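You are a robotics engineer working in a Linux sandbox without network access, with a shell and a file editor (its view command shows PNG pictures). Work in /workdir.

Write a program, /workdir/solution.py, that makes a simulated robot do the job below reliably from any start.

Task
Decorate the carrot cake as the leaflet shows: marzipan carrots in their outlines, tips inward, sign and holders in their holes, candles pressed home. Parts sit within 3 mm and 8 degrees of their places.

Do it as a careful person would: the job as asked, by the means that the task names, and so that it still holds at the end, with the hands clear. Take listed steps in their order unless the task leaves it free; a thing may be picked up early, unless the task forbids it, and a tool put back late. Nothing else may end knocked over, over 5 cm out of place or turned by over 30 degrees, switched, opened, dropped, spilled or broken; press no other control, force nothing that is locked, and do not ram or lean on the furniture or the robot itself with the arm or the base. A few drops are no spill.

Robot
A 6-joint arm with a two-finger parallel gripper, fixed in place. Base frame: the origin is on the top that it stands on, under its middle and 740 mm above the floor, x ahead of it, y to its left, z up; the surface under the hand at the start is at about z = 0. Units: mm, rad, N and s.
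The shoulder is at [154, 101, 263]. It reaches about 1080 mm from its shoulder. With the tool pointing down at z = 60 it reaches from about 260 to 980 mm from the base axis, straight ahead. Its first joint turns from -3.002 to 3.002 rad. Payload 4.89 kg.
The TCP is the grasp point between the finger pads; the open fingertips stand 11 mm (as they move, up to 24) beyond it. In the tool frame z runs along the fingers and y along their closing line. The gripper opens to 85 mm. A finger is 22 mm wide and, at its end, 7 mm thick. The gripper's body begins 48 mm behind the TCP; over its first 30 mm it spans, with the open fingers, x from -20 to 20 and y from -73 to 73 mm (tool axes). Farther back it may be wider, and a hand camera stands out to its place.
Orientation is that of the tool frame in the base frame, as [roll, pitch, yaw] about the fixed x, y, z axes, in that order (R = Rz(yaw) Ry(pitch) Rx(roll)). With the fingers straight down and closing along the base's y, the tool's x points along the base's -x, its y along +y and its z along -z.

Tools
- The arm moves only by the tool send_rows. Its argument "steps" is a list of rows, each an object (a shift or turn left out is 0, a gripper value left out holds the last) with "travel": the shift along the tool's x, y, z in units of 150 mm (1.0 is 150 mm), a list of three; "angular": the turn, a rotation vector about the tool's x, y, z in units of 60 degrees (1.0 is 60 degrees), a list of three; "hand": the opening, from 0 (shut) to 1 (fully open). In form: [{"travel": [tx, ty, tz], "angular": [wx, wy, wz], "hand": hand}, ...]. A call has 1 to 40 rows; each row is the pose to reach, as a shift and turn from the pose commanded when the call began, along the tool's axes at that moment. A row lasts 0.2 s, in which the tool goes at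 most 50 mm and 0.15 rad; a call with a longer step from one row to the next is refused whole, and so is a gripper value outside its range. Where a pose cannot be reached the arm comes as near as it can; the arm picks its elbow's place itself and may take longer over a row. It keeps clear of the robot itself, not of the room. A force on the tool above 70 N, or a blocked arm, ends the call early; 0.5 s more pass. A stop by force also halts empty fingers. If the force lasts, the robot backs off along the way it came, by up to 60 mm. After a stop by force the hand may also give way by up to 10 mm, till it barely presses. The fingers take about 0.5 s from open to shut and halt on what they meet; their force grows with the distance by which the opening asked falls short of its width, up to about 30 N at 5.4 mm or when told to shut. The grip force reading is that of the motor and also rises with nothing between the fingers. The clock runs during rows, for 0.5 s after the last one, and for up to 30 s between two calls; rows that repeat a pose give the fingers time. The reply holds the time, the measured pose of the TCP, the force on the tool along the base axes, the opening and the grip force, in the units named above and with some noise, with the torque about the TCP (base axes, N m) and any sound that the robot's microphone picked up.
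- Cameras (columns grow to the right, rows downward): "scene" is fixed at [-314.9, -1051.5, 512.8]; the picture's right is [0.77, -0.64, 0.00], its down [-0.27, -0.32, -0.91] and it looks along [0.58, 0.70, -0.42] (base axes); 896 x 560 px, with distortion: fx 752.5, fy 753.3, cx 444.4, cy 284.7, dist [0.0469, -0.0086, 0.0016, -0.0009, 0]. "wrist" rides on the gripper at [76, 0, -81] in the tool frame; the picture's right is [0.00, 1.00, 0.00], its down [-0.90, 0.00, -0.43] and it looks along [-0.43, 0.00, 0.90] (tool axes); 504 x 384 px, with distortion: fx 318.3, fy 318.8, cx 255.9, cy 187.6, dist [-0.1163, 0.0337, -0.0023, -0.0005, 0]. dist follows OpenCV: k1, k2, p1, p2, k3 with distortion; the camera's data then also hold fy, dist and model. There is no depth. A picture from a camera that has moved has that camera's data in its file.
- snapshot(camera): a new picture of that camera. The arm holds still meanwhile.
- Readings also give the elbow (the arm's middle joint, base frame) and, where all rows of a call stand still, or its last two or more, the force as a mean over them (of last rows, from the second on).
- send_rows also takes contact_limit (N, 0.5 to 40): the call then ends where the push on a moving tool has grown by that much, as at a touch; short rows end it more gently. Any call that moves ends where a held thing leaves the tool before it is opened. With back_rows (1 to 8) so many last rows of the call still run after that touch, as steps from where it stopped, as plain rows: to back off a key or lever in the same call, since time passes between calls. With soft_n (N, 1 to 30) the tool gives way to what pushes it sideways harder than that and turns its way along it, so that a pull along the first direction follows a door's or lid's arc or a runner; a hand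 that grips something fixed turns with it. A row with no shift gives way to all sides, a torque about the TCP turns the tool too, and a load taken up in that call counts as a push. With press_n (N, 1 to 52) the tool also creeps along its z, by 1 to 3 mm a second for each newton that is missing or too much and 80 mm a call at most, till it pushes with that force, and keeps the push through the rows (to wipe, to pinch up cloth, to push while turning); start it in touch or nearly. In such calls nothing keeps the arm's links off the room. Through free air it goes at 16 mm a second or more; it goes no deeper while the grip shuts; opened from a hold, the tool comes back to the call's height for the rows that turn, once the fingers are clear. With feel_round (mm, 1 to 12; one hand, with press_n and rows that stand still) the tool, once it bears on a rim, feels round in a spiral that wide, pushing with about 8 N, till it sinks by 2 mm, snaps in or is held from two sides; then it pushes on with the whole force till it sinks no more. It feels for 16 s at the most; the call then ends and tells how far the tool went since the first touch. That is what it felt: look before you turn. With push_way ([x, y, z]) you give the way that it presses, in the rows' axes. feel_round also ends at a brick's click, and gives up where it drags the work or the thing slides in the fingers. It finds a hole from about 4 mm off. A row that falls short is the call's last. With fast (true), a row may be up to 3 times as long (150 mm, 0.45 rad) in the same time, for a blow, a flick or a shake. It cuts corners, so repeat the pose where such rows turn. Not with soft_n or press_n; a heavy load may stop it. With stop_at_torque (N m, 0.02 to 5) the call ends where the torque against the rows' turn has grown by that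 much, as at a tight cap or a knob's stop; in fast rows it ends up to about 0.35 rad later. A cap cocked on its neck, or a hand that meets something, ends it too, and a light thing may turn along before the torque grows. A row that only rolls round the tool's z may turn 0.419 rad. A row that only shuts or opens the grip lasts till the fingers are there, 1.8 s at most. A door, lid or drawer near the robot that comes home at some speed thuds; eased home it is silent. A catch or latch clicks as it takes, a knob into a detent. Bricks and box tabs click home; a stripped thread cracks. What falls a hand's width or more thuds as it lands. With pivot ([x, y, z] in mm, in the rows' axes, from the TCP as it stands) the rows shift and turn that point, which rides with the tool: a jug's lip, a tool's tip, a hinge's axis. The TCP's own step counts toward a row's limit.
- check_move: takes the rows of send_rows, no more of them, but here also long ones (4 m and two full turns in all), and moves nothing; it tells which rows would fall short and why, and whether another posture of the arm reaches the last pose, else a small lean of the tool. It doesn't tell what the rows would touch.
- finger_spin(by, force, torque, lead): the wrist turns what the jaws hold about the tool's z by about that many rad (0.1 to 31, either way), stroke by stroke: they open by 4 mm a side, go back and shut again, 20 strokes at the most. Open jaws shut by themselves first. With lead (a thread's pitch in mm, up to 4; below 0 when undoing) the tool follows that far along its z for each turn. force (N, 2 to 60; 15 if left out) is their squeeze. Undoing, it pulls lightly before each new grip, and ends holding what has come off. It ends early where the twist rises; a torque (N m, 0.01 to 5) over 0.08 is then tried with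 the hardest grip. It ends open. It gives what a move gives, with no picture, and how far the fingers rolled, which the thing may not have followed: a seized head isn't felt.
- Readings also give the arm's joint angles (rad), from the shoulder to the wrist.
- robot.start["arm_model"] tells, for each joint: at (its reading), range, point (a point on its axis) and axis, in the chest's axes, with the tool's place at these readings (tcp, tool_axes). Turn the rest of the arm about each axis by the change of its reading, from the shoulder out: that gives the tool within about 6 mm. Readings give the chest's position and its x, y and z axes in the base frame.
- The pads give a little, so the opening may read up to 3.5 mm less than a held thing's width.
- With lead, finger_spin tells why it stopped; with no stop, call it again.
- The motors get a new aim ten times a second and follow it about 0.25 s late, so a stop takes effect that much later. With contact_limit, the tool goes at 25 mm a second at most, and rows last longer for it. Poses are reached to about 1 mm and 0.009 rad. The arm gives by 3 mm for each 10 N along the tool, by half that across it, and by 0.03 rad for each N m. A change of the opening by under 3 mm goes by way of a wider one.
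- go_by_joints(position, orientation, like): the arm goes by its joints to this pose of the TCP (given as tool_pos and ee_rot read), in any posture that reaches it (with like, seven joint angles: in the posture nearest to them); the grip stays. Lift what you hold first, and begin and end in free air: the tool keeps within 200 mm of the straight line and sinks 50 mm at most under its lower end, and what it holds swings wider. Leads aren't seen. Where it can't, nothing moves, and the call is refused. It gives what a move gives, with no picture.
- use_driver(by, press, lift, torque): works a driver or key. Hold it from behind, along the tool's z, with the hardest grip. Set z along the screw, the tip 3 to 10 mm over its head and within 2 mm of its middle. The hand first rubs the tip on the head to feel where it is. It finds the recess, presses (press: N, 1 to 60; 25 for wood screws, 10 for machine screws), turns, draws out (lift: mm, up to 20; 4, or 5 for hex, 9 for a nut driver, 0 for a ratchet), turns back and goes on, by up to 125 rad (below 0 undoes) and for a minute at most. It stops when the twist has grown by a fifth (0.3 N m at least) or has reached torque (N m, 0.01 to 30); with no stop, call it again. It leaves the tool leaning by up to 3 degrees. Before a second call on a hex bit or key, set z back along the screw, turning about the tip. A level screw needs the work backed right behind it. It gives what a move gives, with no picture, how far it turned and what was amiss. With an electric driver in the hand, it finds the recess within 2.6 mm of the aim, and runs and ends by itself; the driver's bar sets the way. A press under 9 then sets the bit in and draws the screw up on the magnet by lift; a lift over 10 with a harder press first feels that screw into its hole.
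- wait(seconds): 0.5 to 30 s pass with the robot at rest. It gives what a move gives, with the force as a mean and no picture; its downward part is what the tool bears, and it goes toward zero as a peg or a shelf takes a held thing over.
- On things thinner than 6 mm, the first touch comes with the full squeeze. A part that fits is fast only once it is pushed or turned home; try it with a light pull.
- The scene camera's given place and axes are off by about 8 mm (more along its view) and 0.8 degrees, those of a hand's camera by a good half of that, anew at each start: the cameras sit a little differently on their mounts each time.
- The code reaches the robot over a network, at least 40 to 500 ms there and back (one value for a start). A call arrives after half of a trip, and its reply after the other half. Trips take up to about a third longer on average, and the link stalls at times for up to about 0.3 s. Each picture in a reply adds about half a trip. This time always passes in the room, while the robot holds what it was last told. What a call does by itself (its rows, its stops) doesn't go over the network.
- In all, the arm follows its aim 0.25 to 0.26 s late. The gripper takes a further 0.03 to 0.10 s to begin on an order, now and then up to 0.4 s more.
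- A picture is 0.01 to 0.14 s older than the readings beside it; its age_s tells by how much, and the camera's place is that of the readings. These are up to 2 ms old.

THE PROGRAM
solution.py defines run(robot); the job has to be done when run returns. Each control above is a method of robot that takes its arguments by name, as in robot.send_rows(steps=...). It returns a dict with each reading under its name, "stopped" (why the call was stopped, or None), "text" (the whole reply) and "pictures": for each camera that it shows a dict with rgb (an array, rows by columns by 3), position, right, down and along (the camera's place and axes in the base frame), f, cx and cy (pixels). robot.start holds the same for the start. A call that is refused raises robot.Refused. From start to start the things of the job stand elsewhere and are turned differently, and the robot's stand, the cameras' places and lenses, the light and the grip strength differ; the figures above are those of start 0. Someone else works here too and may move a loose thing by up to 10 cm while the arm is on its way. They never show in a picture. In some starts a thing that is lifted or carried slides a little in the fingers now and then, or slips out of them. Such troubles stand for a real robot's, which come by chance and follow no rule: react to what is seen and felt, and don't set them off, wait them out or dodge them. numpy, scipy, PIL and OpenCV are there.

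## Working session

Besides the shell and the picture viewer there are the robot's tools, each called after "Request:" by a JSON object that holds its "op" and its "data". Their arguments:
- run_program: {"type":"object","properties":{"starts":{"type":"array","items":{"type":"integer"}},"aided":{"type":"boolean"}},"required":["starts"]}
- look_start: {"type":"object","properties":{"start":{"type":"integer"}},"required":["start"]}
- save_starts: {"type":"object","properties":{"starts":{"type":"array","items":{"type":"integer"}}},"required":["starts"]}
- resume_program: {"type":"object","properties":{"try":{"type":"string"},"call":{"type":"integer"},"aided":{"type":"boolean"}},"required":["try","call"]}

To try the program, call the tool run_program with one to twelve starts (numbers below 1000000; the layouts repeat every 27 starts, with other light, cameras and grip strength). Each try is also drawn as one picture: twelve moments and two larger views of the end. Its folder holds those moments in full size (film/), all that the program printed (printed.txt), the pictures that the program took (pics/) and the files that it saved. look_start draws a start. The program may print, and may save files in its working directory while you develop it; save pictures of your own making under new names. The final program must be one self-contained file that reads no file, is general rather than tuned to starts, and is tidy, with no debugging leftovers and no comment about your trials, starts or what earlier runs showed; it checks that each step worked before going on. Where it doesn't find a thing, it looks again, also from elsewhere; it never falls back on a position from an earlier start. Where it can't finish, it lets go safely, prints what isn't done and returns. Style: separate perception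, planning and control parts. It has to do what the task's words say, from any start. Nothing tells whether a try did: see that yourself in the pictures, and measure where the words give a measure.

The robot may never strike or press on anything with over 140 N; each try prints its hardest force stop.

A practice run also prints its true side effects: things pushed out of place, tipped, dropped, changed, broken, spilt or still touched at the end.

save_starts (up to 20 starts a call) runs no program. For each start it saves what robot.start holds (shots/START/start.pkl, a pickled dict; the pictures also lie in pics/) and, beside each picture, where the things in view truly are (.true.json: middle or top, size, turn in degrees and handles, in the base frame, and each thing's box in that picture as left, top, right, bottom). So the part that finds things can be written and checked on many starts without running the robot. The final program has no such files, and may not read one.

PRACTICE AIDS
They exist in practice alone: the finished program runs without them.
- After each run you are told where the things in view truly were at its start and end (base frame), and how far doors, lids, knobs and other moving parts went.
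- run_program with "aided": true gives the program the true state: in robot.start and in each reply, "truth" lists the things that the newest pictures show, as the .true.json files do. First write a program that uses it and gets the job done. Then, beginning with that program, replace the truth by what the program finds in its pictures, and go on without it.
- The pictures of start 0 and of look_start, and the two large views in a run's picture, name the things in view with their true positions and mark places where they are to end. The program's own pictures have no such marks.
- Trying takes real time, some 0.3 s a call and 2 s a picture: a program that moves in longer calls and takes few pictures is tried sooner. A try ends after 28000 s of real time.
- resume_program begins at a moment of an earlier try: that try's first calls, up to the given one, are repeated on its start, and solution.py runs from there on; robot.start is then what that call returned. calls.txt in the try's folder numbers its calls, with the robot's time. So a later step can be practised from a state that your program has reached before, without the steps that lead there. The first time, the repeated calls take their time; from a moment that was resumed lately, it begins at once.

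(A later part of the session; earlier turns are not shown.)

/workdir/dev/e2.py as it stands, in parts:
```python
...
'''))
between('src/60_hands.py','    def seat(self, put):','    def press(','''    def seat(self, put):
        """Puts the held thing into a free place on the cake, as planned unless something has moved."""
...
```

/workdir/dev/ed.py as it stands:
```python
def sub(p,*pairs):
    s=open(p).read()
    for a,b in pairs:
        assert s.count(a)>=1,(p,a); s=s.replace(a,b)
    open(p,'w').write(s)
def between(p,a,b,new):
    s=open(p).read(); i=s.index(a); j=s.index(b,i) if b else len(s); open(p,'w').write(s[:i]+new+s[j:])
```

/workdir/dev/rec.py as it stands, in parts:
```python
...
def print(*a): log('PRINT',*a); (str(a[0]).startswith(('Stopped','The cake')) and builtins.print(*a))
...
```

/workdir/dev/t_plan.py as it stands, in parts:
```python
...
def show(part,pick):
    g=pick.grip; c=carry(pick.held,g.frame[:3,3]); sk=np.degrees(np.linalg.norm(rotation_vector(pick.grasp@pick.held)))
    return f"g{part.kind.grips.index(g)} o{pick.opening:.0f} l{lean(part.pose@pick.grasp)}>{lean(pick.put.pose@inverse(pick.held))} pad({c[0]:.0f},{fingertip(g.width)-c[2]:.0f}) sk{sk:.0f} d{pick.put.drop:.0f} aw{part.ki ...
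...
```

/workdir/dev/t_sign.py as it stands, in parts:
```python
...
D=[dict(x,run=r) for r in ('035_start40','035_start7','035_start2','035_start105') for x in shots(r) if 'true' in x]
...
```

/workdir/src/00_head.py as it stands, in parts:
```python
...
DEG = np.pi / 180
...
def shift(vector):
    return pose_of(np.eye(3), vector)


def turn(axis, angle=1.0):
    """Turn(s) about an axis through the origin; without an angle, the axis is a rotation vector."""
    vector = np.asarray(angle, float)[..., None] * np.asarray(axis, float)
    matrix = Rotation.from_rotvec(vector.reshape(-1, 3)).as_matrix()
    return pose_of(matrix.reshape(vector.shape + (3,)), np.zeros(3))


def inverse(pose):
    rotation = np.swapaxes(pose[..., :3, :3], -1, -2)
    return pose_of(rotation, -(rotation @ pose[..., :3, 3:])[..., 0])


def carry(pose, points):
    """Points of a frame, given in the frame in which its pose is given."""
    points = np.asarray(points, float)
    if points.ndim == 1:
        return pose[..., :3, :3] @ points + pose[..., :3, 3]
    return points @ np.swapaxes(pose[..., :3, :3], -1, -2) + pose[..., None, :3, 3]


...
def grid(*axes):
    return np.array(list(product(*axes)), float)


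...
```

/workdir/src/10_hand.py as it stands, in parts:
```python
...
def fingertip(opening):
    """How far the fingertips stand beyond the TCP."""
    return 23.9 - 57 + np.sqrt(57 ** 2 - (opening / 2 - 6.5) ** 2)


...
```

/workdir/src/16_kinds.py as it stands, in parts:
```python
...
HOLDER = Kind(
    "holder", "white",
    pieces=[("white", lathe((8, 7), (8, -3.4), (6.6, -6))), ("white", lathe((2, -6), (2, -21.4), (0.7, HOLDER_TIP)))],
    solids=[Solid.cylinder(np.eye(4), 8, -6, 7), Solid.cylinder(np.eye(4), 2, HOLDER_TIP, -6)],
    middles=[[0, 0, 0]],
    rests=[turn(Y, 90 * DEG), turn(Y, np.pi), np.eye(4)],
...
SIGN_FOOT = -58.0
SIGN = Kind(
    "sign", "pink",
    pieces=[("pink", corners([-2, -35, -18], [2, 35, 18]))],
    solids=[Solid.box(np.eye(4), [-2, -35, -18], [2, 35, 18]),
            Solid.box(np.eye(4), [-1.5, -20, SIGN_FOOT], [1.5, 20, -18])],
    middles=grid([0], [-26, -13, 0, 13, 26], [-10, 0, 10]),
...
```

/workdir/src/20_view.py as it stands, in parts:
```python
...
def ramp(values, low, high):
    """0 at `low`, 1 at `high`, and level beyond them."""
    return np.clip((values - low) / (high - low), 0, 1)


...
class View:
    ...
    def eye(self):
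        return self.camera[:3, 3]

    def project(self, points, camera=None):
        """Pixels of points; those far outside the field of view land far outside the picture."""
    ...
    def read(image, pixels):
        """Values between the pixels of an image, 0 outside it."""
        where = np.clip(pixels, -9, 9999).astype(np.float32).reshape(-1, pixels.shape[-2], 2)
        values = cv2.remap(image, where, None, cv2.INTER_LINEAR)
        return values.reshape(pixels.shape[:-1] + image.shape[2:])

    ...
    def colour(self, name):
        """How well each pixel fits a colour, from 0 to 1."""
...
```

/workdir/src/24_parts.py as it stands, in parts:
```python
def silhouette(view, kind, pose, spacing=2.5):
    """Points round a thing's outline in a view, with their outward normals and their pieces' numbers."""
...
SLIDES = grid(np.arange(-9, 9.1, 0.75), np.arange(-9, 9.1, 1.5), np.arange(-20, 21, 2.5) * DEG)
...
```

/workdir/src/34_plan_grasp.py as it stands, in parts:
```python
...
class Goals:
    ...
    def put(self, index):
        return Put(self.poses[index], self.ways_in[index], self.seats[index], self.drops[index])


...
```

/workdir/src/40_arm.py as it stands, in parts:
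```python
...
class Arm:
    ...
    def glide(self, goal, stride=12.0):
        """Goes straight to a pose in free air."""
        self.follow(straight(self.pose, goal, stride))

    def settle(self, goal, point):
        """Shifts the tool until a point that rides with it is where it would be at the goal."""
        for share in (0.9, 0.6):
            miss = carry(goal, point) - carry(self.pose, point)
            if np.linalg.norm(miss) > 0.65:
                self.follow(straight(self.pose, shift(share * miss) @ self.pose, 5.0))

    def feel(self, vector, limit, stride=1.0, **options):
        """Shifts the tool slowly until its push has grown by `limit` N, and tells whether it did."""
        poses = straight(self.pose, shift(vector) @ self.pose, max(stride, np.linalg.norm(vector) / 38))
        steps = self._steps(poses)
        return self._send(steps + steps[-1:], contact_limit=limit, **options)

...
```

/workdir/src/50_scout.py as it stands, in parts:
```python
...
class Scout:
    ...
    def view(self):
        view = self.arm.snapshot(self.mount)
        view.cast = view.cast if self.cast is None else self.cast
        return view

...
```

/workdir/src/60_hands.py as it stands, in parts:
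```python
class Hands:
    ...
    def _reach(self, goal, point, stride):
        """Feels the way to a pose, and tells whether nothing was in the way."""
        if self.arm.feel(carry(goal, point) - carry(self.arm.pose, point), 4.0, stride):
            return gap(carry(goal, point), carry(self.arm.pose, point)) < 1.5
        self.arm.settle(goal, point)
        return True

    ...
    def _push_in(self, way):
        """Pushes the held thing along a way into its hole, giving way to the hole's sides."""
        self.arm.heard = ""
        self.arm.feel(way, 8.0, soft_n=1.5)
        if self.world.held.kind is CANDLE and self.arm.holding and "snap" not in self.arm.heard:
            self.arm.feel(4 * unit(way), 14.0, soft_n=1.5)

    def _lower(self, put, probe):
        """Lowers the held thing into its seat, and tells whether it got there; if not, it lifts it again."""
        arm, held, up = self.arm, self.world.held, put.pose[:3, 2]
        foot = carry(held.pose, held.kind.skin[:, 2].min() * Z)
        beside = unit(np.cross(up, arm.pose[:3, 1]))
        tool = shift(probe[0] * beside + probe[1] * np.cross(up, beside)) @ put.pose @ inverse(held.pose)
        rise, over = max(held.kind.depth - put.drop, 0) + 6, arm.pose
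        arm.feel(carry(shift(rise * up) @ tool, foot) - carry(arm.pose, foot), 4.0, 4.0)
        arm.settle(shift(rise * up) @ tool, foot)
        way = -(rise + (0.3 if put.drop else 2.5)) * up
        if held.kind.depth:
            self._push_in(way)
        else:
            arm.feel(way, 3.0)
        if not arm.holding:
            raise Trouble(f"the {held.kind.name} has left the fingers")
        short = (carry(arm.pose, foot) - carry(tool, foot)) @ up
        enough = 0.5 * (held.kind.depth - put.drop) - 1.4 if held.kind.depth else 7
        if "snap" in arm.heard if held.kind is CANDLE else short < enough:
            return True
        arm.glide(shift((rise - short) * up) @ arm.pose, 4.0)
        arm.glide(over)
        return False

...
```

View /workdir/pics/a.png

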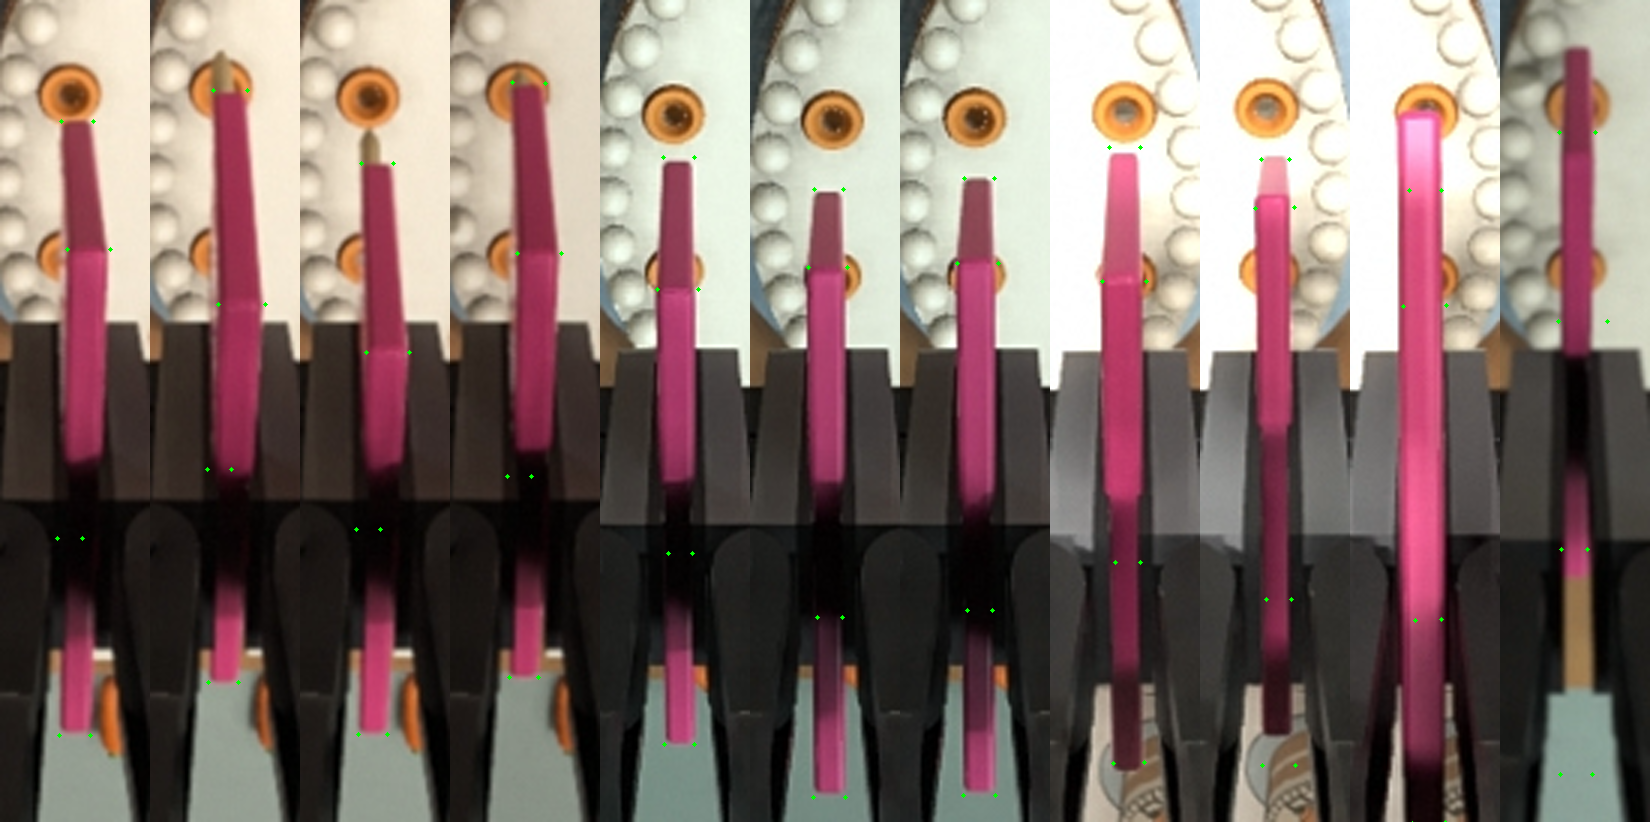

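```bash
cd /workdir && cat > dev/t_sign2.py <<'E'
from t_sign import *
x=D[0]; v=x['view']; held=x['nominal']
print(held.round(2))
C=grid([0],[-35,35],[-18,18]); pivot=shift(18*Z)
def P(s): return shift([s[0],0,s[1]])@pivot@turn(Y,s[2]*DEG)@inverse(pivot)@held
f=lambda s:v.project(carry(v.tool@P(s),C))[:,1]
print(f([0,0,0]))
J=np.array([(f(e)-f([0,0,0])) for e in np.eye(3)]).T; print(J)
order=np.argsort(f([0,0,0])); use=order[[0,1,3]]
F=np.array([carry(P(e),SIGN_FOOT*Z)[0]-carry(P([0,0,0]),SIGN_FOOT*Z)[0] for e in np.eye(3)])
np.set_printoptions(precision=2)
print(np.linalg.inv(J[use]), F@np.linalg.inv(J[use]))
# profiles
import matplotlib
E
./py dev/t_sign2.py 2>&1 | tail -20
```

```text
[[-0.  -1.  -0.   0. ]
 [-1.   0.   0.  -0. ]
 [ 0.   0.  -1.  11.7]
 [ 0.   0.   0.   1. ]]
[150.1 192.7 288.5 353.6]
[[-2.5 -0.9  0. ]
 [-3.2 -1.6  2.4]
 [-1.5 -1.5 -1.2]
 [-1.6 -2.2 -0.7]]
[[-0.6   0.06  0.19]
 [ 0.57 -0.17 -0.55]
 [-0.43  0.39 -0.12]] [-0.99  0.42  0.08]
Traceback (most recent call last):
  File "/workdir/dev/t_sign2.py", line 14, in <module>
    import matplotlib
ModuleNotFoundError: No module named 'matplotlib'
```

```bash
cd /workdir && cat > dev/e1.py <<'E'
from ed import *
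between('src/24_parts.py','SLIDES = grid(','def ring_shown','''SLIDES = grid(np.arange(-9, 9.1, 0.75), np.arange(-9, 9.1, 1.5), np.arange(-20, 21, 2.5) * DEG)
FINE_SLIDES = grid(np.arange(-10, 10.1, 0.5), np.arange(-10, 10.1, 0.5), np.arange(-21, 21.1, 0.75) * DEG)


def contrast(view, pixels, normals):
    """How much the colour changes across some pixels, for its brightness."""
    inside, outside = view.read(view.rgb, pixels - 1.5 * normals), view.read(view.rgb, pixels + 1.5 * normals)
    return np.linalg.norm(inside - outside, axis=-1) / ((inside + outside).mean(axis=-1) / 2 + 30)


def colour_beside(view, kind, pixels, normals):
    """How well a kind's colour shows a little behind some pixels, and a little beyond them."""
    return view.read(cv2.dilate(view.colour(kind.colour), np.ones((7, 3))), pixels + normals * [[[[-5]]], [[[6]]]])


def ends_shown(view, kind, held, options):
    """How well a view shows the ends of a held thing, for each of some poses near the believed one."""
    points, normals, _ = silhouette(view, kind, view.tool @ held, 1.5)
    ends = (np.abs(normals[:, 1]) > 0.4) & (np.abs(carry(held, points)[:, 1]) < view.opening / 2 + 0.5)
    if not ends.any():
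        return np.zeros(len(options))
    pixels, normals = view.project(carry(view.tool @ options, points[ends])), normals[ends]
    edges = ramp(contrast(view, pixels, normals), 0.03, 0.35)
    if kind is not HOLDER:
        behind, beyond = colour_beside(view, kind, pixels, normals)
        edges *= (0.4 + 0.6 * behind) * (1 - beyond)
    return edges.mean(axis=1)


def corners_shown(view, held, options):
    """The same for the sign seen edge on, of which the two outer corners and the nearest one show."""
    points = grid([0], [-34.7, 34.7], [-17.7, 17.7])
    placed = carry(view.tool @ held, points)
    rows, nearest = view.project(placed)[:, 1], np.linalg.norm(placed - view.eye, axis=1).argmin()
    pixels = view.project(carry(view.tool @ options, points[[rows.argmin(), rows.argmax(), nearest]]))
    normals = np.array([[0, -1], [0, 1], [0, 1]])
    behind, beyond = colour_beside(view, SIGN, pixels, normals)
    edges = contrast(view, pixels, normals) * (0.4 + 0.6 * behind) * np.where([1, 1, 0], 1 - beyond, beyond * behind)
    return (edges / np.maximum(edges.max(axis=0), 0.15)).mean(axis=1)


def held_as_seen(view, kind, held):
    """A held thing's pose in the tool's frame: as believed, unless a view shows that it has slid between the pads."""
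    edge_on = kind is SIGN and abs(held[1, 0]) > 0.9
    slides, pivot = FINE_SLIDES if edge_on else SLIDES, shift((fingertip(view.opening) - 6) * Z)
    options = shift(slides[:, :2] @ [X, Z]) @ pivot @ turn(Y, slides[:, 2]) @ inverse(pivot) @ held
    sizes = np.linalg.norm(slides / [3.5, 3.5, 9 * DEG], axis=1)
    scores = corners_shown(view, held, options) if edge_on else ends_shown(view, kind, held, options)
    scores -= 0.03 * sizes ** 2
    lead = scores.max() - scores[sizes < 0.55].max()
    return options[scores.argmax()] if lead > (0.15 if kind is HOLDER else 0.08) else held


''')
E
./py dev/e1.py; cat dev/ed.py; grep -n "def ring_shown" src/24_parts.py; ./py dev/t_sign.py | cut -c1-170
```

```text
def sub(p,*pairs):
    s=open(p).read()
    for a,b in pairs:
        assert s.count(a)>=1,(p,a); s=s.replace(a,b)
    open(p,'w').write(s)
def between(p,a,b,new):
    s=open(p).read(); i=s.index(a); j=s.index(b,i) if b else len(s); open(p,'w').write(s[:i]+new+s[j:])
237:def ring_shown(view, cake, hole):Traceback (most recent call last):
  File "/workdir/dev/t_sign.py", line 9, in <module>
    v=x['view']; t0=time.process_time(); est=held_as_seen(v,SIGN,x['nominal']); t=[t for t in x['truth'] if 'sign' in t['name']]
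                                             ~~~~~~~~~~~~^^^^^^^^^^^^^^^^^^^^^
  File "/workdir/src/24_parts.py", line 231, in held_as_seen
    scores = corners_shown(view, held, options) if edge_on else ends_shown(view, kind, held, options)
             ~~~~~~~~~~~~~^^^^^^^^^^^^^^^^^^^^^
  File "/workdir/src/24_parts.py", line 220, in corners_shown
    behind, beyond = colour_beside(view, SIGN, pixels, normals)
                     ~~~~~~~~~~~~~^^^^^^^^^^^^^^^^^^^^^^^^^^^^^
  File "/workdir/src/24_parts.py", line 196, in colour_beside
    return view.read(cv2.dilate(view.colour(kind.colour), np.ones((7, 3))), pixels + normals * [[[[-5]]], [[[6]]]])
           ~~~~~~~~~^^^^^^^^^^^^^^^^^^^^^^^^^^^^^^^^^^^^^^^^^^^^^^^^^^^^^^^^^^^^^^^^^^^^^^^^^^^^^^^^^^^^^^^^^^^^^^^
  File "/workdir/src/20_view.py", line 86, in read
    values = cv2.remap(image, where, None, cv2.INTER_LINEAR)
cv2.error: OpenCV(4.12.0) /io/opencv/modules/imgproc/src/imgwarp.cpp:1713: error: (-215:Assertion failed) dst.cols < SHRT_MAX && dst.rows < SHRT_MAX && src.cols < SHRT_MAX && src.rows < SHRT_MAX in function 'remap'
```

```bash
cd /workdir && cat > dev/e1.py <<'E'
from ed import *
sub('src/20_view.py',('''reshape(-1, pixels.shape[-2], 2)
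        values = cv2.remap(image, where, None, cv2.INTER_LINEAR)
        return values.reshape(pixels.shape[:-1] + image.shape[2:])''','''reshape(-1, 2)
        values = cv2.remap(image, np.resize(where, (len(where) // 64 + 1, 64, 2)), None, cv2.INTER_LINEAR)
        return values.reshape(-1, *image.shape[2:])[:len(where)].reshape(pixels.shape[:-1] + image.shape[2:])'''))
E
./py dev/e1.py;  ./py dev/t_sign.py | cut -c1-170
```

```text
0 40 [ 0.3 -0.6  0. ] est [0. 0. 0.] foot err [-0.3  0.6] truth-true [ 0.5 -1.1] truth-est [ 0.9 -1.7] 1 0.09
1 40 [ 5.2 -1.1 12.9] est [4.  1.5 8.2] foot err [-5.3  3.3] truth-true [ 0.7 -0.6] truth-est [ 2.9 -3.4] 13 0.08
2 40 [-5.3  0.7  7.8] est [-4.5 -0.   7.5] foot err [ 0.6 -0.7] truth-true [ 1.  -0.3] truth-est [0.3 0.4] 8 0.10
3 40 [4.6 2.3 8.1] est [5.  1.5 7.5] foot err [-0.2 -0.7] truth-true [ 0.8 -1. ] truth-est [ 0.5 -0.2] 8 0.09
4 40 [  4.2   2.9 -12.9] est [4.5 0.5 0.8] foot err [12.5 -1.1] truth-true [1.1 0.1] truth-est [-2.4  2.2] 13 0.10
5 40 [ -4.   -3.5 -12.2] est [ -1.1  -9.  -12. ] foot err [ 3.2 -5.5] truth-true [ 0.6 -0.5] truth-est [-2.4  5.1] 12 0.09
6 40 [ -4.4  -2.7 -10.9] est [ -1.6  -8.5 -11.2] foot err [ 2.6 -5.9] truth-true [ 0.9 -0.4] truth-est [-1.8  5.4] 11 0.09
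7 40 [ 4.3 -1.3  9.6] est [ 4.5 -2.   9. ] foot err [-0.4 -0.6] truth-true [ 1.  -1.4] truth-est [ 1.  -0.7] 10 0.10
8 40 [-2.3  4.4  6. ] est [1.5 0.5 7.5] foot err [ 5.1 -4.1] truth-true [ 0.6 -0.5] truth-est [-3.5  3.5] 6 0.09
9 7 [-0.  -0.4  0. ] est [0. 0. 0.] foot err [0.  0.4] truth-true [ 0.2 -0.8] truth-est [ 0.1 -1.2] 0 0.09
10 7 [ -3.2  -3.4 -10.1] est [ -1.1  -8.  -11.2] foot err [ 1.1 -4.8] truth-true [ 0.2 -0.3] truth-est [-1.6  4.3] 10 0.09
11 7 [-1.  -4.9 -8.8] est [-1.  -4.5 -9. ] foot err [-0.2  0.4] truth-true [0.  0.1] truth-est [ 0.1 -0.3] 9 0.10
12 7 [-2.4  4.2 11.7] est [-2.4  4.5 11.2] foot err [-0.4  0.4] truth-true [0.5 0.1] truth-est [ 0.6 -0.2] 12 0.09
13 7 [ 5.2 -1.1  9.9] est [ 5.  -0.5  9. ] foot err [-0.9  0.8] truth-true [0.6 0.3] truth-est [ 1.  -0.4] 10 0.10
14 7 [4.5 0.7 8.4] est [4.  1.  7.5] foot err [-1.3  0.4] truth-true [ 0.5 -0.6] truth-est [ 1.2 -0.9] 8 0.09
15 7 [ -4.7   2.2 -11.8] est [ -0.1  -8.5 -12. ] foot err [  4.5 -10.8] truth-true [ 0.1 -0.1] truth-est [-4.5 10.6] 11 0.09
16 7 [-4.5  2.2 -7.3] est [-4.   1.  -6.7] foot err [ 1.  -1.1] truth-true [0.4 0.2] truth-est [-0.3  1.3] 7 0.10
17 7 [ -1.    4.9 -10.7] est [0. 0. 0.] foot err [10.6 -4. ] truth-true [-0.2  0.3] truth-est [-3.8  5. ] 11 0.08
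18 2 [0.4 0.1 0. ] est [0. 0. 0.] foot err [-0.4 -0.1] truth-true [-0.5 -1.3] truth-est [-0.1 -1.2] 1 0.09
19 2 [ -2.1   4.3 -12.7] est [  0.4   6.  -10.5] foot err [4.5 2.1] truth-true [-1.4  3.8] truth-est [-4.5  2. ] 13 0.09
20 2 [-3.9 -3.9 -5.3] est [  6.4   2.5 -16.5] foot err [0.4 4.5] truth-true [  9.6 -11. ] truth-est [  1.9 -16.8] 24 0.09
21 105 [ 0. -0.  0.] est [0. 0. 0.] foot err [-0.  0.] truth-true [-0.2  0.1] truth-est [-0.2  0.1] 1 0.09
22 105 [ 2.8 -3.9  6.2] est [-5.  -4.   0.8] foot err [-12.7   0.2] truth-true [ 2.9 31.2] truth-est [12.  31.1] 6 0.08
```

```bash
cd /workdir && cat > dev/t_sign2.py <<'E'
from t_sign import *
np.set_printoptions(precision=2,linewidth=200)
for k,x in enumerate(D):
    if k in (19,20,22): continue
    v=x['view']; pts=grid([0], [-34.7, 34.7], [-17.7, 17.7]); px=v.project(carry(v.tool@x['true'],pts)); px=px[np.argsort(px[:,1])][[0,1,3]]
    out=[]
    for j,p in enumerate(px):
        d=np.arange(-25,25.1,.5); rows=p[1]+d; P=np.c_[np.interp(rows,px[:,1],px[:,0]),rows]
        c=contrast(v,P,np.array([0,1.])); near=np.abs(d)<5; pk=d[near][c[near].argmax()]
        pink=v.read(v.colour('pink'),P)
        out.append('%3.0f off %4.1f c %.2f else %.2f pink %.1f %.1f'%(p[1],pk,c[near].max(),c[np.abs(d-pk)>4].max(),pink[38],pink[62]))
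    print(k,' | '.join(out))
E
./py dev/t_sign2.py 2>&1 | tail -22
```

```text
0 151 off -3.5 c 0.93 else 1.04 pink 0.0 1.0 | 193 off -0.5 c 0.37 else 0.08 pink 1.0 1.0 | 353 off  0.0 c 0.54 else 0.08 pink 1.0 0.0
1 141 off -0.5 c 0.68 else 0.75 pink 0.0 1.0 | 211 off -1.5 c 0.23 else 0.10 pink 1.0 1.0 | 336 off  1.0 c 0.51 else 0.44 pink 1.0 0.0
2 165 off -0.5 c 0.75 else 0.90 pink 0.0 1.0 | 227 off -1.5 c 0.32 else 0.07 pink 1.0 1.0 | 353 off  0.5 c 0.52 else 0.05 pink 1.0 0.0
3 138 off -0.5 c 0.57 else 0.94 pink 0.0 1.0 | 194 off -0.5 c 0.35 else 0.06 pink 1.0 1.0 | 334 off  1.0 c 0.55 else 0.49 pink 1.0 0.0
4 141 off -4.5 c 0.73 else 1.08 pink 0.0 0.9 | 151 off -1.0 c 0.40 else 1.06 pink 0.1 1.0 | 345 off -1.0 c 0.68 else 0.24 pink 1.0 0.0
5 165 off -2.0 c 1.00 else 0.85 pink 0.0 0.2 | 186 off -1.0 c 0.51 else 1.04 pink 0.4 1.0 | 374 off -0.5 c 0.58 else 2.50 pink 1.0 0.0
6 165 off -1.5 c 1.09 else 0.87 pink 0.0 0.3 | 188 off -0.5 c 0.39 else 1.10 pink 0.5 1.0 | 372 off -0.5 c 0.56 else 2.45 pink 1.0 0.0
7 143 off  0.0 c 0.59 else 1.03 pink 0.0 1.0 | 205 off -1.0 c 0.30 else 0.06 pink 1.0 1.0 | 341 off  1.0 c 0.56 else 0.51 pink 1.0 0.0
8 154 off -1.0 c 0.69 else 1.04 pink 0.0 1.0 | 207 off -1.0 c 0.29 else 0.07 pink 1.0 1.0 | 342 off  0.0 c 0.50 else 0.07 pink 1.0 0.0
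9 163 off -0.5 c 1.23 else 1.18 pink 0.0 1.0 | 206 off  0.0 c 0.47 else 0.09 pink 1.0 1.0 | 357 off  1.0 c 0.53 else 0.07 pink 1.0 0.0
10 173 off  0.0 c 1.19 else 0.86 pink 0.0 0.6 | 199 off  1.0 c 0.38 else 1.10 pink 0.8 1.0 | 374 off  0.5 c 0.52 else 2.37 pink 1.0 0.0
11 170 off -0.5 c 1.17 else 1.20 pink 0.0 0.7 | 198 off -1.5 c 0.36 else 0.04 pink 0.8 1.0 | 374 off  0.0 c 0.52 else 2.38 pink 1.0 0.0
12 167 off  0.0 c 0.51 else 1.25 pink 0.0 1.0 | 233 off -2.0 c 0.27 else 0.18 pink 1.0 1.0 | 342 off  0.5 c 0.51 else 0.09 pink 1.0 0.0
13 153 off -0.5 c 0.53 else 1.39 pink 0.0 1.0 | 215 off -2.5 c 0.33 else 0.09 pink 1.0 1.0 | 342 off  0.0 c 0.56 else 0.45 pink 1.0 0.0
14 152 off  0.5 c 0.52 else 1.51 pink 0.0 1.0 | 211 off -0.5 c 0.29 else 0.07 pink 1.0 1.0 | 341 off  1.5 c 0.55 else 0.53 pink 1.0 0.0
15 172 off  0.0 c 1.15 else 0.97 pink 0.0 0.4 | 192 off  2.0 c 0.52 else 1.17 pink 0.7 1.0 | 364 off  0.0 c 0.52 else 2.36 pink 1.0 0.0
16 171 off  1.0 c 1.27 else 1.19 pink 0.0 0.7 | 200 off  1.0 c 0.37 else 0.07 pink 1.0 1.0 | 362 off  1.5 c 0.49 else 2.42 pink 1.0 0.0
17 161 off -3.0 c 0.81 else 1.25 pink 0.0 0.5 | 180 off  0.0 c 0.42 else 0.82 pink 0.7 1.0 | 352 off  0.0 c 0.55 else 0.07 pink 1.0 0.0
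18 160 off  1.0 c 0.70 else 0.84 pink 0.0 1.0 | 204 off  0.5 c 0.26 else 0.09 pink 1.0 1.0 | 363 off  3.0 c 1.01 else 2.41 pink 1.0 0.0
21 158 off  2.0 c 1.22 else 0.87 pink 0.0 1.0 | 202 off  0.0 c 0.15 else 0.05 pink 1.0 1.0 | 367 off  2.5 c 0.53 else 2.51 pink 1.0 0.0
```

```bash
cd /workdir && cat > dev/e1.py <<'E'
from ed import *
between('src/24_parts.py','def corners_shown','def held_as_seen','''def corners_shown(view, held, options):
    """The same for the sign seen edge on: its pink ends at two corners, and changes its shade at the nearest one."""
    points = grid([0], [-35, 35], [-18, 18])
    placed = carry(view.tool @ held, points)
    rows, nearest = view.project(placed)[:, 1], np.linalg.norm(placed - view.eye, axis=1).argmin()
    pixels = view.project(carry(view.tool @ options, points[[rows.argmin(), rows.argmax(), nearest]]))
    pink = cv2.GaussianBlur(ramp(view.colour("pink"), 0.03, 0.2), (0, 0), 1.2)
    normals = np.array([[0, -1], [0, 1], [0, 1]])
    behind, beyond = view.read(pink, pixels - 2 * normals), view.read(pink, pixels + 2 * normals)
    ends = np.maximum(behind - beyond, 0)[:, :2].sum(axis=1)
    crease = np.tanh(contrast(view, pixels, normals) / 0.25) * (behind * view.read(pink, pixels - 4 * normals) * beyond)
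    return (ends + crease[:, 2]) / 2


''')
between('src/24_parts.py','def colour_beside','def ends_shown','')
sub('src/24_parts.py',('''        behind, beyond = colour_beside(view, kind, pixels, normals)
        edges *= (0.4 + 0.6 * behind) * (1 - beyond)
''','''        own = cv2.dilate(view.colour(kind.colour), np.ones((7, 3)))
        edges *= (0.4 + 0.6 * view.read(own, pixels - 5 * normals)) * (1 - view.read(own, pixels + 6 * normals))
'''))
E
./py dev/e1.py;  ./py dev/t_sign.py | cut -c1-170
```

```text
0 40 [ 0.3 -0.6  0. ] est [0. 0. 0.] foot err [-0.3  0.6] truth-true [ 0.5 -1.1] truth-est [ 0.9 -1.7] 1 0.08
1 40 [ 5.2 -1.1 12.9] est [ 4.6 -0.5 12. ] foot err [-1.4  0.7] truth-true [ 0.7 -0.6] truth-est [ 1.5 -1.2] 13 0.07
2 40 [-5.3  0.7  7.8] est [-5.5  1.   7.5] foot err [-0.4  0.3] truth-true [ 1.  -0.3] truth-est [ 1.3 -0.6] 8 0.09
3 40 [4.6 2.3 8.1] est [3.5 3.5 7.5] foot err [-1.7  1.3] truth-true [ 0.8 -1. ] truth-est [ 2.  -2.2] 8 0.08
4 40 [  4.2   2.9 -12.9] est [  1.9   5.5 -15. ] foot err [-4.1  2.1] truth-true [1.1 0.1] truth-est [ 3.9 -2.3] 13 0.08
5 40 [ -4.   -3.5 -12.2] est [ -4.6  -2.5 -12.7] foot err [-1.   0.9] truth-true [ 0.6 -0.5] truth-est [ 1.3 -1.4] 12 0.08
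6 40 [ -4.4  -2.7 -10.9] est [ -5.1  -2.  -11.2] foot err [-0.9  0.6] truth-true [ 0.9 -0.4] truth-est [ 1.7 -1.1] 11 0.08
7 40 [ 4.3 -1.3  9.6] est [ 3.5 -0.5  9. ] foot err [-1.4  0.9] truth-true [ 1.  -1.4] truth-est [ 2.  -2.2] 10 0.08
8 40 [-2.3  4.4  6. ] est [-3.   5.   5.2] foot err [-1.4  0.6] truth-true [ 0.6 -0.5] truth-est [ 1.5 -1.1] 6 0.09
9 7 [-0.  -0.4  0. ] est [0. 0. 0.] foot err [0.  0.4] truth-true [ 0.2 -0.8] truth-est [ 0.1 -1.2] 0 0.10
10 7 [ -3.2  -3.4 -10.1] est [ -4.6  -2.  -10.5] foot err [-1.7  1.4] truth-true [ 0.2 -0.3] truth-est [ 1.7 -1.7] 10 0.09
11 7 [-1.  -4.9 -8.8] est [-2.  -4.  -9.8] foot err [-1.8  0.8] truth-true [0.  0.1] truth-est [ 1.3 -0.7] 9 0.10
12 7 [-2.4  4.2 11.7] est [-2.9  4.5 12. ] foot err [-0.3  0.3] truth-true [0.5 0.1] truth-est [ 0.9 -0.2] 12 0.09
13 7 [ 5.2 -1.1  9.9] est [ 4.5 -0.   9. ] foot err [-1.4  1.3] truth-true [0.6 0.3] truth-est [ 1.5 -0.9] 10 0.09
14 7 [4.5 0.7 8.4] est [3.  2.  7.5] foot err [-2.3  1.4] truth-true [ 0.5 -0.6] truth-est [ 2.2 -1.9] 8 0.09
15 7 [ -4.7   2.2 -11.8] est [ -5.6   3.  -11.2] foot err [-0.4  0.9] truth-true [ 0.1 -0.1] truth-est [ 0.8 -0.9] 11 0.09
16 7 [-4.5  2.2 -7.3] est [-5.5  2.5 -7.5] foot err [-1.2  0.3] truth-true [0.4 0.2] truth-est [ 1.4 -0.1] 7 0.09
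17 7 [ -1.    4.9 -10.7] est [ -2.1   6.  -11.2] foot err [-1.5  1. ] truth-true [-0.2  0.3] truth-est [ 1.  -0.8] 11 0.09
18 2 [0.4 0.1 0. ] est [0. 0. 0.] foot err [-0.4 -0.1] truth-true [-0.5 -1.3] truth-est [-0.1 -1.2] 1 0.08
19 2 [ -2.1   4.3 -12.7] est [ 2.6 -4.5 17.2] foot err [31.4 -9.9] truth-true [-1.4  3.8] truth-est [-13.2  12.9] 13 0.08
20 2 [-3.9 -3.9 -5.3] est [ 5.   2.  -4.5] foot err [9.5 5.9] truth-true [  9.6 -11. ] truth-est [  0.6 -16.9] 24 0.09
21 105 [ 0. -0.  0.] est [0. 0. 0.] foot err [-0.  0.] truth-true [-0.2  0.1] truth-est [-0.2  0.1] 1 0.09
22 105 [ 2.8 -3.9  6.2] est [10.   6.   0.8] foot err [ 2.3 10.2] truth-true [ 2.9 31.2] truth-est [-3.  21.1] 6 0.08
```

```bash
cd /workdir && cat > dev/e1.py <<'E'
from ed import *
sub('src/24_parts.py',('view.read(pink, pixels - 2 * normals), view.read(pink, pixels + 2 * normals)','view.read(pink, pixels - 1.2 * normals), view.read(pink, pixels + 2.8 * normals)'),
('''    crease = np.tanh(contrast(view, pixels, normals) / 0.25) * (behind * view.read(pink, pixels - 4 * normals) * beyond)
''','''    crease = np.tanh(contrast(view, pixels, normals) / 0.25) * view.read(pink, pixels - 4 * normals) * beyond
'''))
sub('src/60_hands.py',('''        arm.feel(carry(shift(rise * up) @ tool, foot) - carry(arm.pose, foot), 4.0, 4.0)
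        arm.settle(shift(rise * up) @ tool, foot)
        way = -(rise + (0.3 if put.drop else 2.5)) * up
        if held.kind.depth:
            self._push_in(way)
        else:
            arm.feel(way, 3.0)
''','''        way, arm.heard = -(rise + (0.3 if put.drop else 2.5)) * up, ""
        free = self._reach(shift(rise * up) @ tool, foot, 4.0)
        if free and held.kind.depth:
            self._push_in(way)
        elif free:
            arm.feel(way, 3.0)
'''),('''        arm.glide(shift((rise - short) * up) @ arm.pose, 4.0)
''','''        arm.glide(shift(max(rise - short, 3) * up) @ arm.pose, 4.0)
'''))
E
./py dev/e1.py;  ./py dev/t_sign.py | cut -c1-100; grep -h "contact_limit': 4.0" runs/03[234]_*/log.txt | grep STOP | wc -l;  grep -h -B1 -A3 "contact_limit': 4.0.*STOP" runs/03[234]_*/log.txt | grep -A4 "wrist seat" | cut -c1-190 | head -60
```

```text
0 40 [ 0.3 -0.6  0. ] est [0. 0. 0.] foot err [-0.3  0.6] truth-true [ 0.5 -1.1] truth-est [ 0.9 -1.
1 40 [ 5.2 -1.1 12.9] est [ 4.1  0.5 12. ] foot err [-1.9  1.7] truth-true [ 0.7 -0.6] truth-est [ 2
2 40 [-5.3  0.7  7.8] est [-6.5  2.   6.7] foot err [-2.1  1.4] truth-true [ 1.  -0.3] truth-est [ 2
3 40 [4.6 2.3 8.1] est [3.5 3.5 7.5] foot err [-1.7  1.3] truth-true [ 0.8 -1. ] truth-est [ 2.  -2.
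4 40 [  4.2   2.9 -12.9] est [  1.4   6.  -15.8] foot err [-5.3  2.4] truth-true [1.1 0.1] truth-est
5 40 [ -4.   -3.5 -12.2] est [ -5.1  -2.  -12.7] foot err [-1.5  1.4] truth-true [ 0.6 -0.5] truth-e
6 40 [ -4.4  -2.7 -10.9] est [ -6.1  -1.  -12. ] foot err [-2.6  1.5] truth-true [ 0.9 -0.4] truth-e
7 40 [ 4.3 -1.3  9.6] est [ 3.5 -0.5  9. ] foot err [-1.4  0.9] truth-true [ 1.  -1.4] truth-est [ 2
8 40 [-2.3  4.4  6. ] est [-3.5  6.   5.2] foot err [-1.9  1.6] truth-true [ 0.6 -0.5] truth-est [ 2
9 7 [-0.  -0.4  0. ] est [0. 0. 0.] foot err [0.  0.4] truth-true [ 0.2 -0.8] truth-est [ 0.1 -1.2] 
10 7 [ -3.2  -3.4 -10.1] est [ -5.1  -1.5 -10.5] foot err [-2.2  1.9] truth-true [ 0.2 -0.3] truth-e
11 7 [-1.  -4.9 -8.8] est [-2.5 -3.  -9.8] foot err [-2.3  1.8] truth-true [0.  0.1] truth-est [ 1.8
12 7 [-2.4  4.2 11.7] est [-3.9  6.  12. ] foot err [-1.3  1.8] truth-true [0.5 0.1] truth-est [ 1.9
13 7 [ 5.2 -1.1  9.9] est [3.  2.  8.2] foot err [-3.6  3.4] truth-true [0.6 0.3] truth-est [ 3.2 -2
14 7 [4.5 0.7 8.4] est [2.5 3.  7.5] foot err [-2.8  2.4] truth-true [ 0.5 -0.6] truth-est [ 2.7 -2.
15 7 [ -4.7   2.2 -11.8] est [ -6.1   3.5 -12. ] foot err [-1.5  1.2] truth-true [ 0.1 -0.1] truth-e
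16 7 [-4.5  2.2 -7.3] est [-6.5  4.  -8.2] foot err [-2.9  1.7] truth-true [0.4 0.2] truth-est [ 2.6
17 7 [ -1.    4.9 -10.7] est [ -3.1   7.5 -12. ] foot err [-3.2  2.3] truth-true [-0.2  0.3] truth-e
18 2 [0.4 0.1 0. ] est [0. 0. 0.] foot err [-0.4 -0.1] truth-true [-0.5 -1.3] truth-est [-0.1 -1.2] 
19 2 [ -2.1   4.3 -12.7] est [ 2.6 -4.5 17.2] foot err [31.4 -9.9] truth-true [-1.4  3.8] truth-est 
20 2 [-3.9 -3.9 -5.3] est [  9.9  -9.5 -16.5] foot err [ 3.9 -7.5] truth-true [  9.6 -11. ] truth-es
21 105 [ 0. -0.  0.] est [-2.5  2.  -2.2] foot err [-4.6  2. ] truth-true [-0.2  0.1] truth-est [ 2.
22 105 [ 2.8 -3.9  6.2] est [10.   4.5  0. ] foot err [1.6 8.7] truth-true [ 2.9 31.2] truth-est [-2
13
   #528 snap 99 wrist seat
   #529 t=839.5 rows 6 {'contact_limit': 4.0} [607.5, 74.4, 168.5] [-180.   15.   45.] F [0.0, 0.4, 0.1] o 4.4 16.6 STOP stopped in row 6: the force on the tool changed by as much as was ask
   #530 t=840.6 rows 2  [607.9, 74.4, 168.4] [-180.   15.   45.] F [-1.0, -0.5, 7.2] o 4.4 16.2  
   #531 t=841.6 rows 2  [608.9, 75.0, 168.0] [-180.   15.   45.] F [-1.2, -1.3, 13.2] o 4.4 16.8  
   #532 t=843.2 rows 36 {'contact_limit': 8.0, 'soft_n': 1.5} [609.5, 75.2, 167.9] [-180.   15.   45.] F [0.1, 0.6, 1.8] o 4.4 15.8 STOP stopped in row 5: the force on the tool changed by as
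--
   #538 snap 100 wrist seat
   #539 t=850.2 rows 6 {'contact_limit': 4.0} [609.1, 77.2, 168.2] [-180.   15.   45.] F [-0.4, -0.8, -0.2] o 4.4 16.4 STOP stopped in row 6: the force on the tool changed by as much as was 
   #540 t=851.3 rows 2  [609.6, 77.1, 168.0] [-180.   15.   45.] F [-0.3, 0.3, 7.2] o 4.4 16.4  
   #541 t=852.4 rows 2  [610.5, 76.7, 167.7] [-180.   15.   45.] F [-0.4, -0.7, 12.0] o 4.4 16.1  
   #542 t=854.1 rows 36 {'contact_limit': 8.0, 'soft_n': 1.5} [611.7, 76.8, 167.3] [-180.   15.   45.] F [0.4, -0.3, 1.9] o 4.4 16.3 STOP stopped in row 6: the force on the tool changed by a
--
   #552 snap 102 wrist seat
   #553 t=864.1 rows 6 {'contact_limit': 4.0} [610.0, 76.7, 167.3] [-180.   15.   45.] F [-0.2, 0.3, -0.5] o 4.4 15.8 STOP stopped in row 6: the force on the tool changed by as much as was a
   #554 t=865.1 rows 2  [609.7, 77.0, 167.2] [-180.   15.   45.] F [-0.3, -0.2, 5.6] o 4.4 16.0  
   #555 t=866.2 rows 2  [609.6, 76.7, 167.1] [-180.   15.   45.] F [0.6, -0.5, 9.0] o 4.4 16.3  
   #556 t=867.8 rows 36 {'contact_limit': 8.0, 'soft_n': 1.5} [610.0, 76.5, 167.2] [-180.   15.   45.] F [0.0, -0.2, 2.0] o 4.4 17.0 STOP stopped in row 5: the force on the tool changed by a
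--
   #562 snap 103 wrist seat
   #563 t=875.1 rows 7 {'contact_limit': 4.0} [610.4, 78.1, 167.3] [-180.   15.   45.] F [0.6, -0.6, 0.2] o 4.4 16.3 STOP stopped in row 7: the force on the tool changed by as much as was as
   #564 t=876.1 rows 2  [610.9, 78.0, 167.1] [-180.   15.   45.] F [-0.6, 0.7, 7.7] o 4.4 16.0  
   #565 t=877.2 rows 2  [611.6, 78.8, 166.8] [-180.   15.   45.] F [-0.2, 0.1, 10.4] o 4.4 15.9  
   #566 t=879.0 rows 36 {'contact_limit': 8.0, 'soft_n': 1.5} [612.5, 79.2, 166.8] [-180.   15.   45.] F [-0.8, 0.4, 1.9] o 4.4 16.5 STOP stopped in row 6: the force on the tool changed by a
--
   #572 snap 104 wrist seat
   #573 t=886.2 rows 6 {'contact_limit': 4.0} [606.9, 74.9, 166.6] [-180.   15.   45.] F [0.0, 1.4, 1.3] o 4.4 16.1 STOP stopped in row 6: the force on the tool changed by as much as was ask
   #574 t=887.3 rows 2  [608.3, 74.9, 166.6] [-180.   15.   45.] F [-1.9, 0.4, 6.3] o 4.4 16.3  
   #575 t=888.4 rows 2  [608.6, 74.8, 166.6] [-180.   15.   45.] F [-1.0, -1.0, 8.0] o 4.4 16.2  
   #576 t=890.0 rows 36 {'contact_limit': 8.0, 'soft_n': 1.5} [609.0, 75.5, 166.4] [-180.   15.   45.] F [-0.6, 0.0, 1.4] o 4.4 16.5 STOP stopped in row 5: the force on the tool changed by a
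--
   #582 snap 105 wrist seat
   #583 t=897.0 rows 6 {'contact_limit': 4.0} [607.8, 77.3, 166.5] [180.  15.  45.] F [-0.7, -0.9, 0.4] o 4.4 16.0 STOP stopped in row 6: the force on the tool changed by as much as was aske
   #584 t=898.1 rows 2  [607.5, 77.6, 166.4] [180.  15.  45.] F [-0.8, 0.1, 4.3] o 4.4 16.7  
   #585 t=899.1 rows 2  [607.8, 77.7, 166.3] [180.  15.  45.] F [-0.8, -0.1, 7.5] o 4.4 16.3  
   #586 t=900.8 rows 36 {'contact_limit': 8.0, 'soft_n': 1.5} [608.4, 78.1, 166.2] [180.  15.  45.] F [-0.2, 0.2, 1.5] o 4.4 16.5 STOP stopped in row 5: the force on the tool changed by as m
--
   #592 snap 106 wrist seat
   #593 t=907.8 rows 6 {'contact_limit': 4.0} [610.6, 75.7, 166.3] [-180.   15.   45.] F [-0.5, -0.6, -0.3] o 4.4 16.3 STOP stopped in row 6: the force on the tool changed by as much as was 
   #594 t=908.9 rows 2  [610.9, 75.7, 166.1] [-180.   15.   45.] F [-0.4, 0.3, 5.3] o 4.4 16.1  
   #595 t=909.9 rows 2  [611.4, 75.6, 165.8] [-180.   15.   45.] F [-1.0, -0.7, 7.3] o 4.4 16.3  
   #596 t=911.5 rows 36 {'contact_limit': 8.0, 'soft_n': 1.5} [611.9, 75.5, 165.9] [-180.   15.   45.] F [-0.7, 0.7, 1.8] o 4.4 16.3 STOP stopped in row 5: the force on the tool changed by a
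--
   #602 snap 107 wrist seat
   #603 t=918.7 rows 6 {'contact_limit': 4.0} [612.5, 79.1, 166.3] [180.  14.  45.] F [0.1, -0.4, 0.1] o 4.4 15.9 STOP stopped in row 6: the force on the tool changed by as much as was asked
   #604 t=919.7 rows 2  [612.1, 79.4, 166.1] [180.  14.  45.] F [1.1, -0.2, 3.9] o 4.4 16.3  
   #605 t=920.8 rows 2  [612.6, 79.4, 166.0] [180.  15.  45.] F [-0.6, 0.1, 6.6] o 4.4 16.3  
   #606 t=922.3 rows 36 {'contact_limit': 8.0, 'soft_n': 1.5} [612.8, 79.5, 166.1] [180.  15.  45.] F [0.9, 0.8, 0.9] o 4.4 16.7 STOP stopped in row 5: the force on the tool changed by as mu
--
   #612 snap 108 wrist seat
   #613 t=929.5 rows 7 {'contact_limit': 4.0} [606.7, 74.4, 166.2] [-180.   15.   45.] F [-0.2, -0.6, 0.2] o 4.4 16.5 STOP stopped in row 7: the force on the tool changed by as much as was a
   #614 t=930.6 rows 2  [606.7, 73.9, 166.2] [-180.   14.   45.] F [0.5, 1.0, 2.7] o 4.4 16.4  
   #615 t=931.7 rows 2  [606.2, 73.1, 166.1] [-180.   14.   45.] F [2.5, 2.8, 5.1] o 4.4 16.3  
   #616 t=933.1 rows 36 {'contact_limit': 8.0, 'soft_n': 1.5} [606.5, 73.3, 166.1] [-180.   14.   45.] F [1.0, 1.0, 0.3] o 4.4 16.6 STOP stopped in row 4: the force on the tool changed by as
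--
   #622 snap 109 wrist seat
   #623 t=940.5 rows 7 {'contact_limit': 4.0} [613.3, 80.8, 166.0] [-180.   15.   45.] F [0.3, -0.2, 0.3] o 4.4 16.8 STOP stopped in row 7: the force on the tool changed by as much as was as
   #624 t=941.5 rows 2  [613.6, 81.3, 165.8] [-180.   15.   45.] F [-0.8, -0.8, 2.8] o 4.4 16.2  
   #625 t=942.6 rows 2  [614.9, 81.2, 165.7] [-180.   16.   45.] F [-1.7, -1.3, 5.3] o 4.4 16.4  
   #626 t=944.2 rows 36 {'contact_limit': 8.0, 'soft_n': 1.5} [615.8, 81.4, 165.6] [-180.   15.   45.] F [0.8, -0.1, 1.1] o 4.4 16.4 STOP stopped in row 5: the force on the tool changed by a
```

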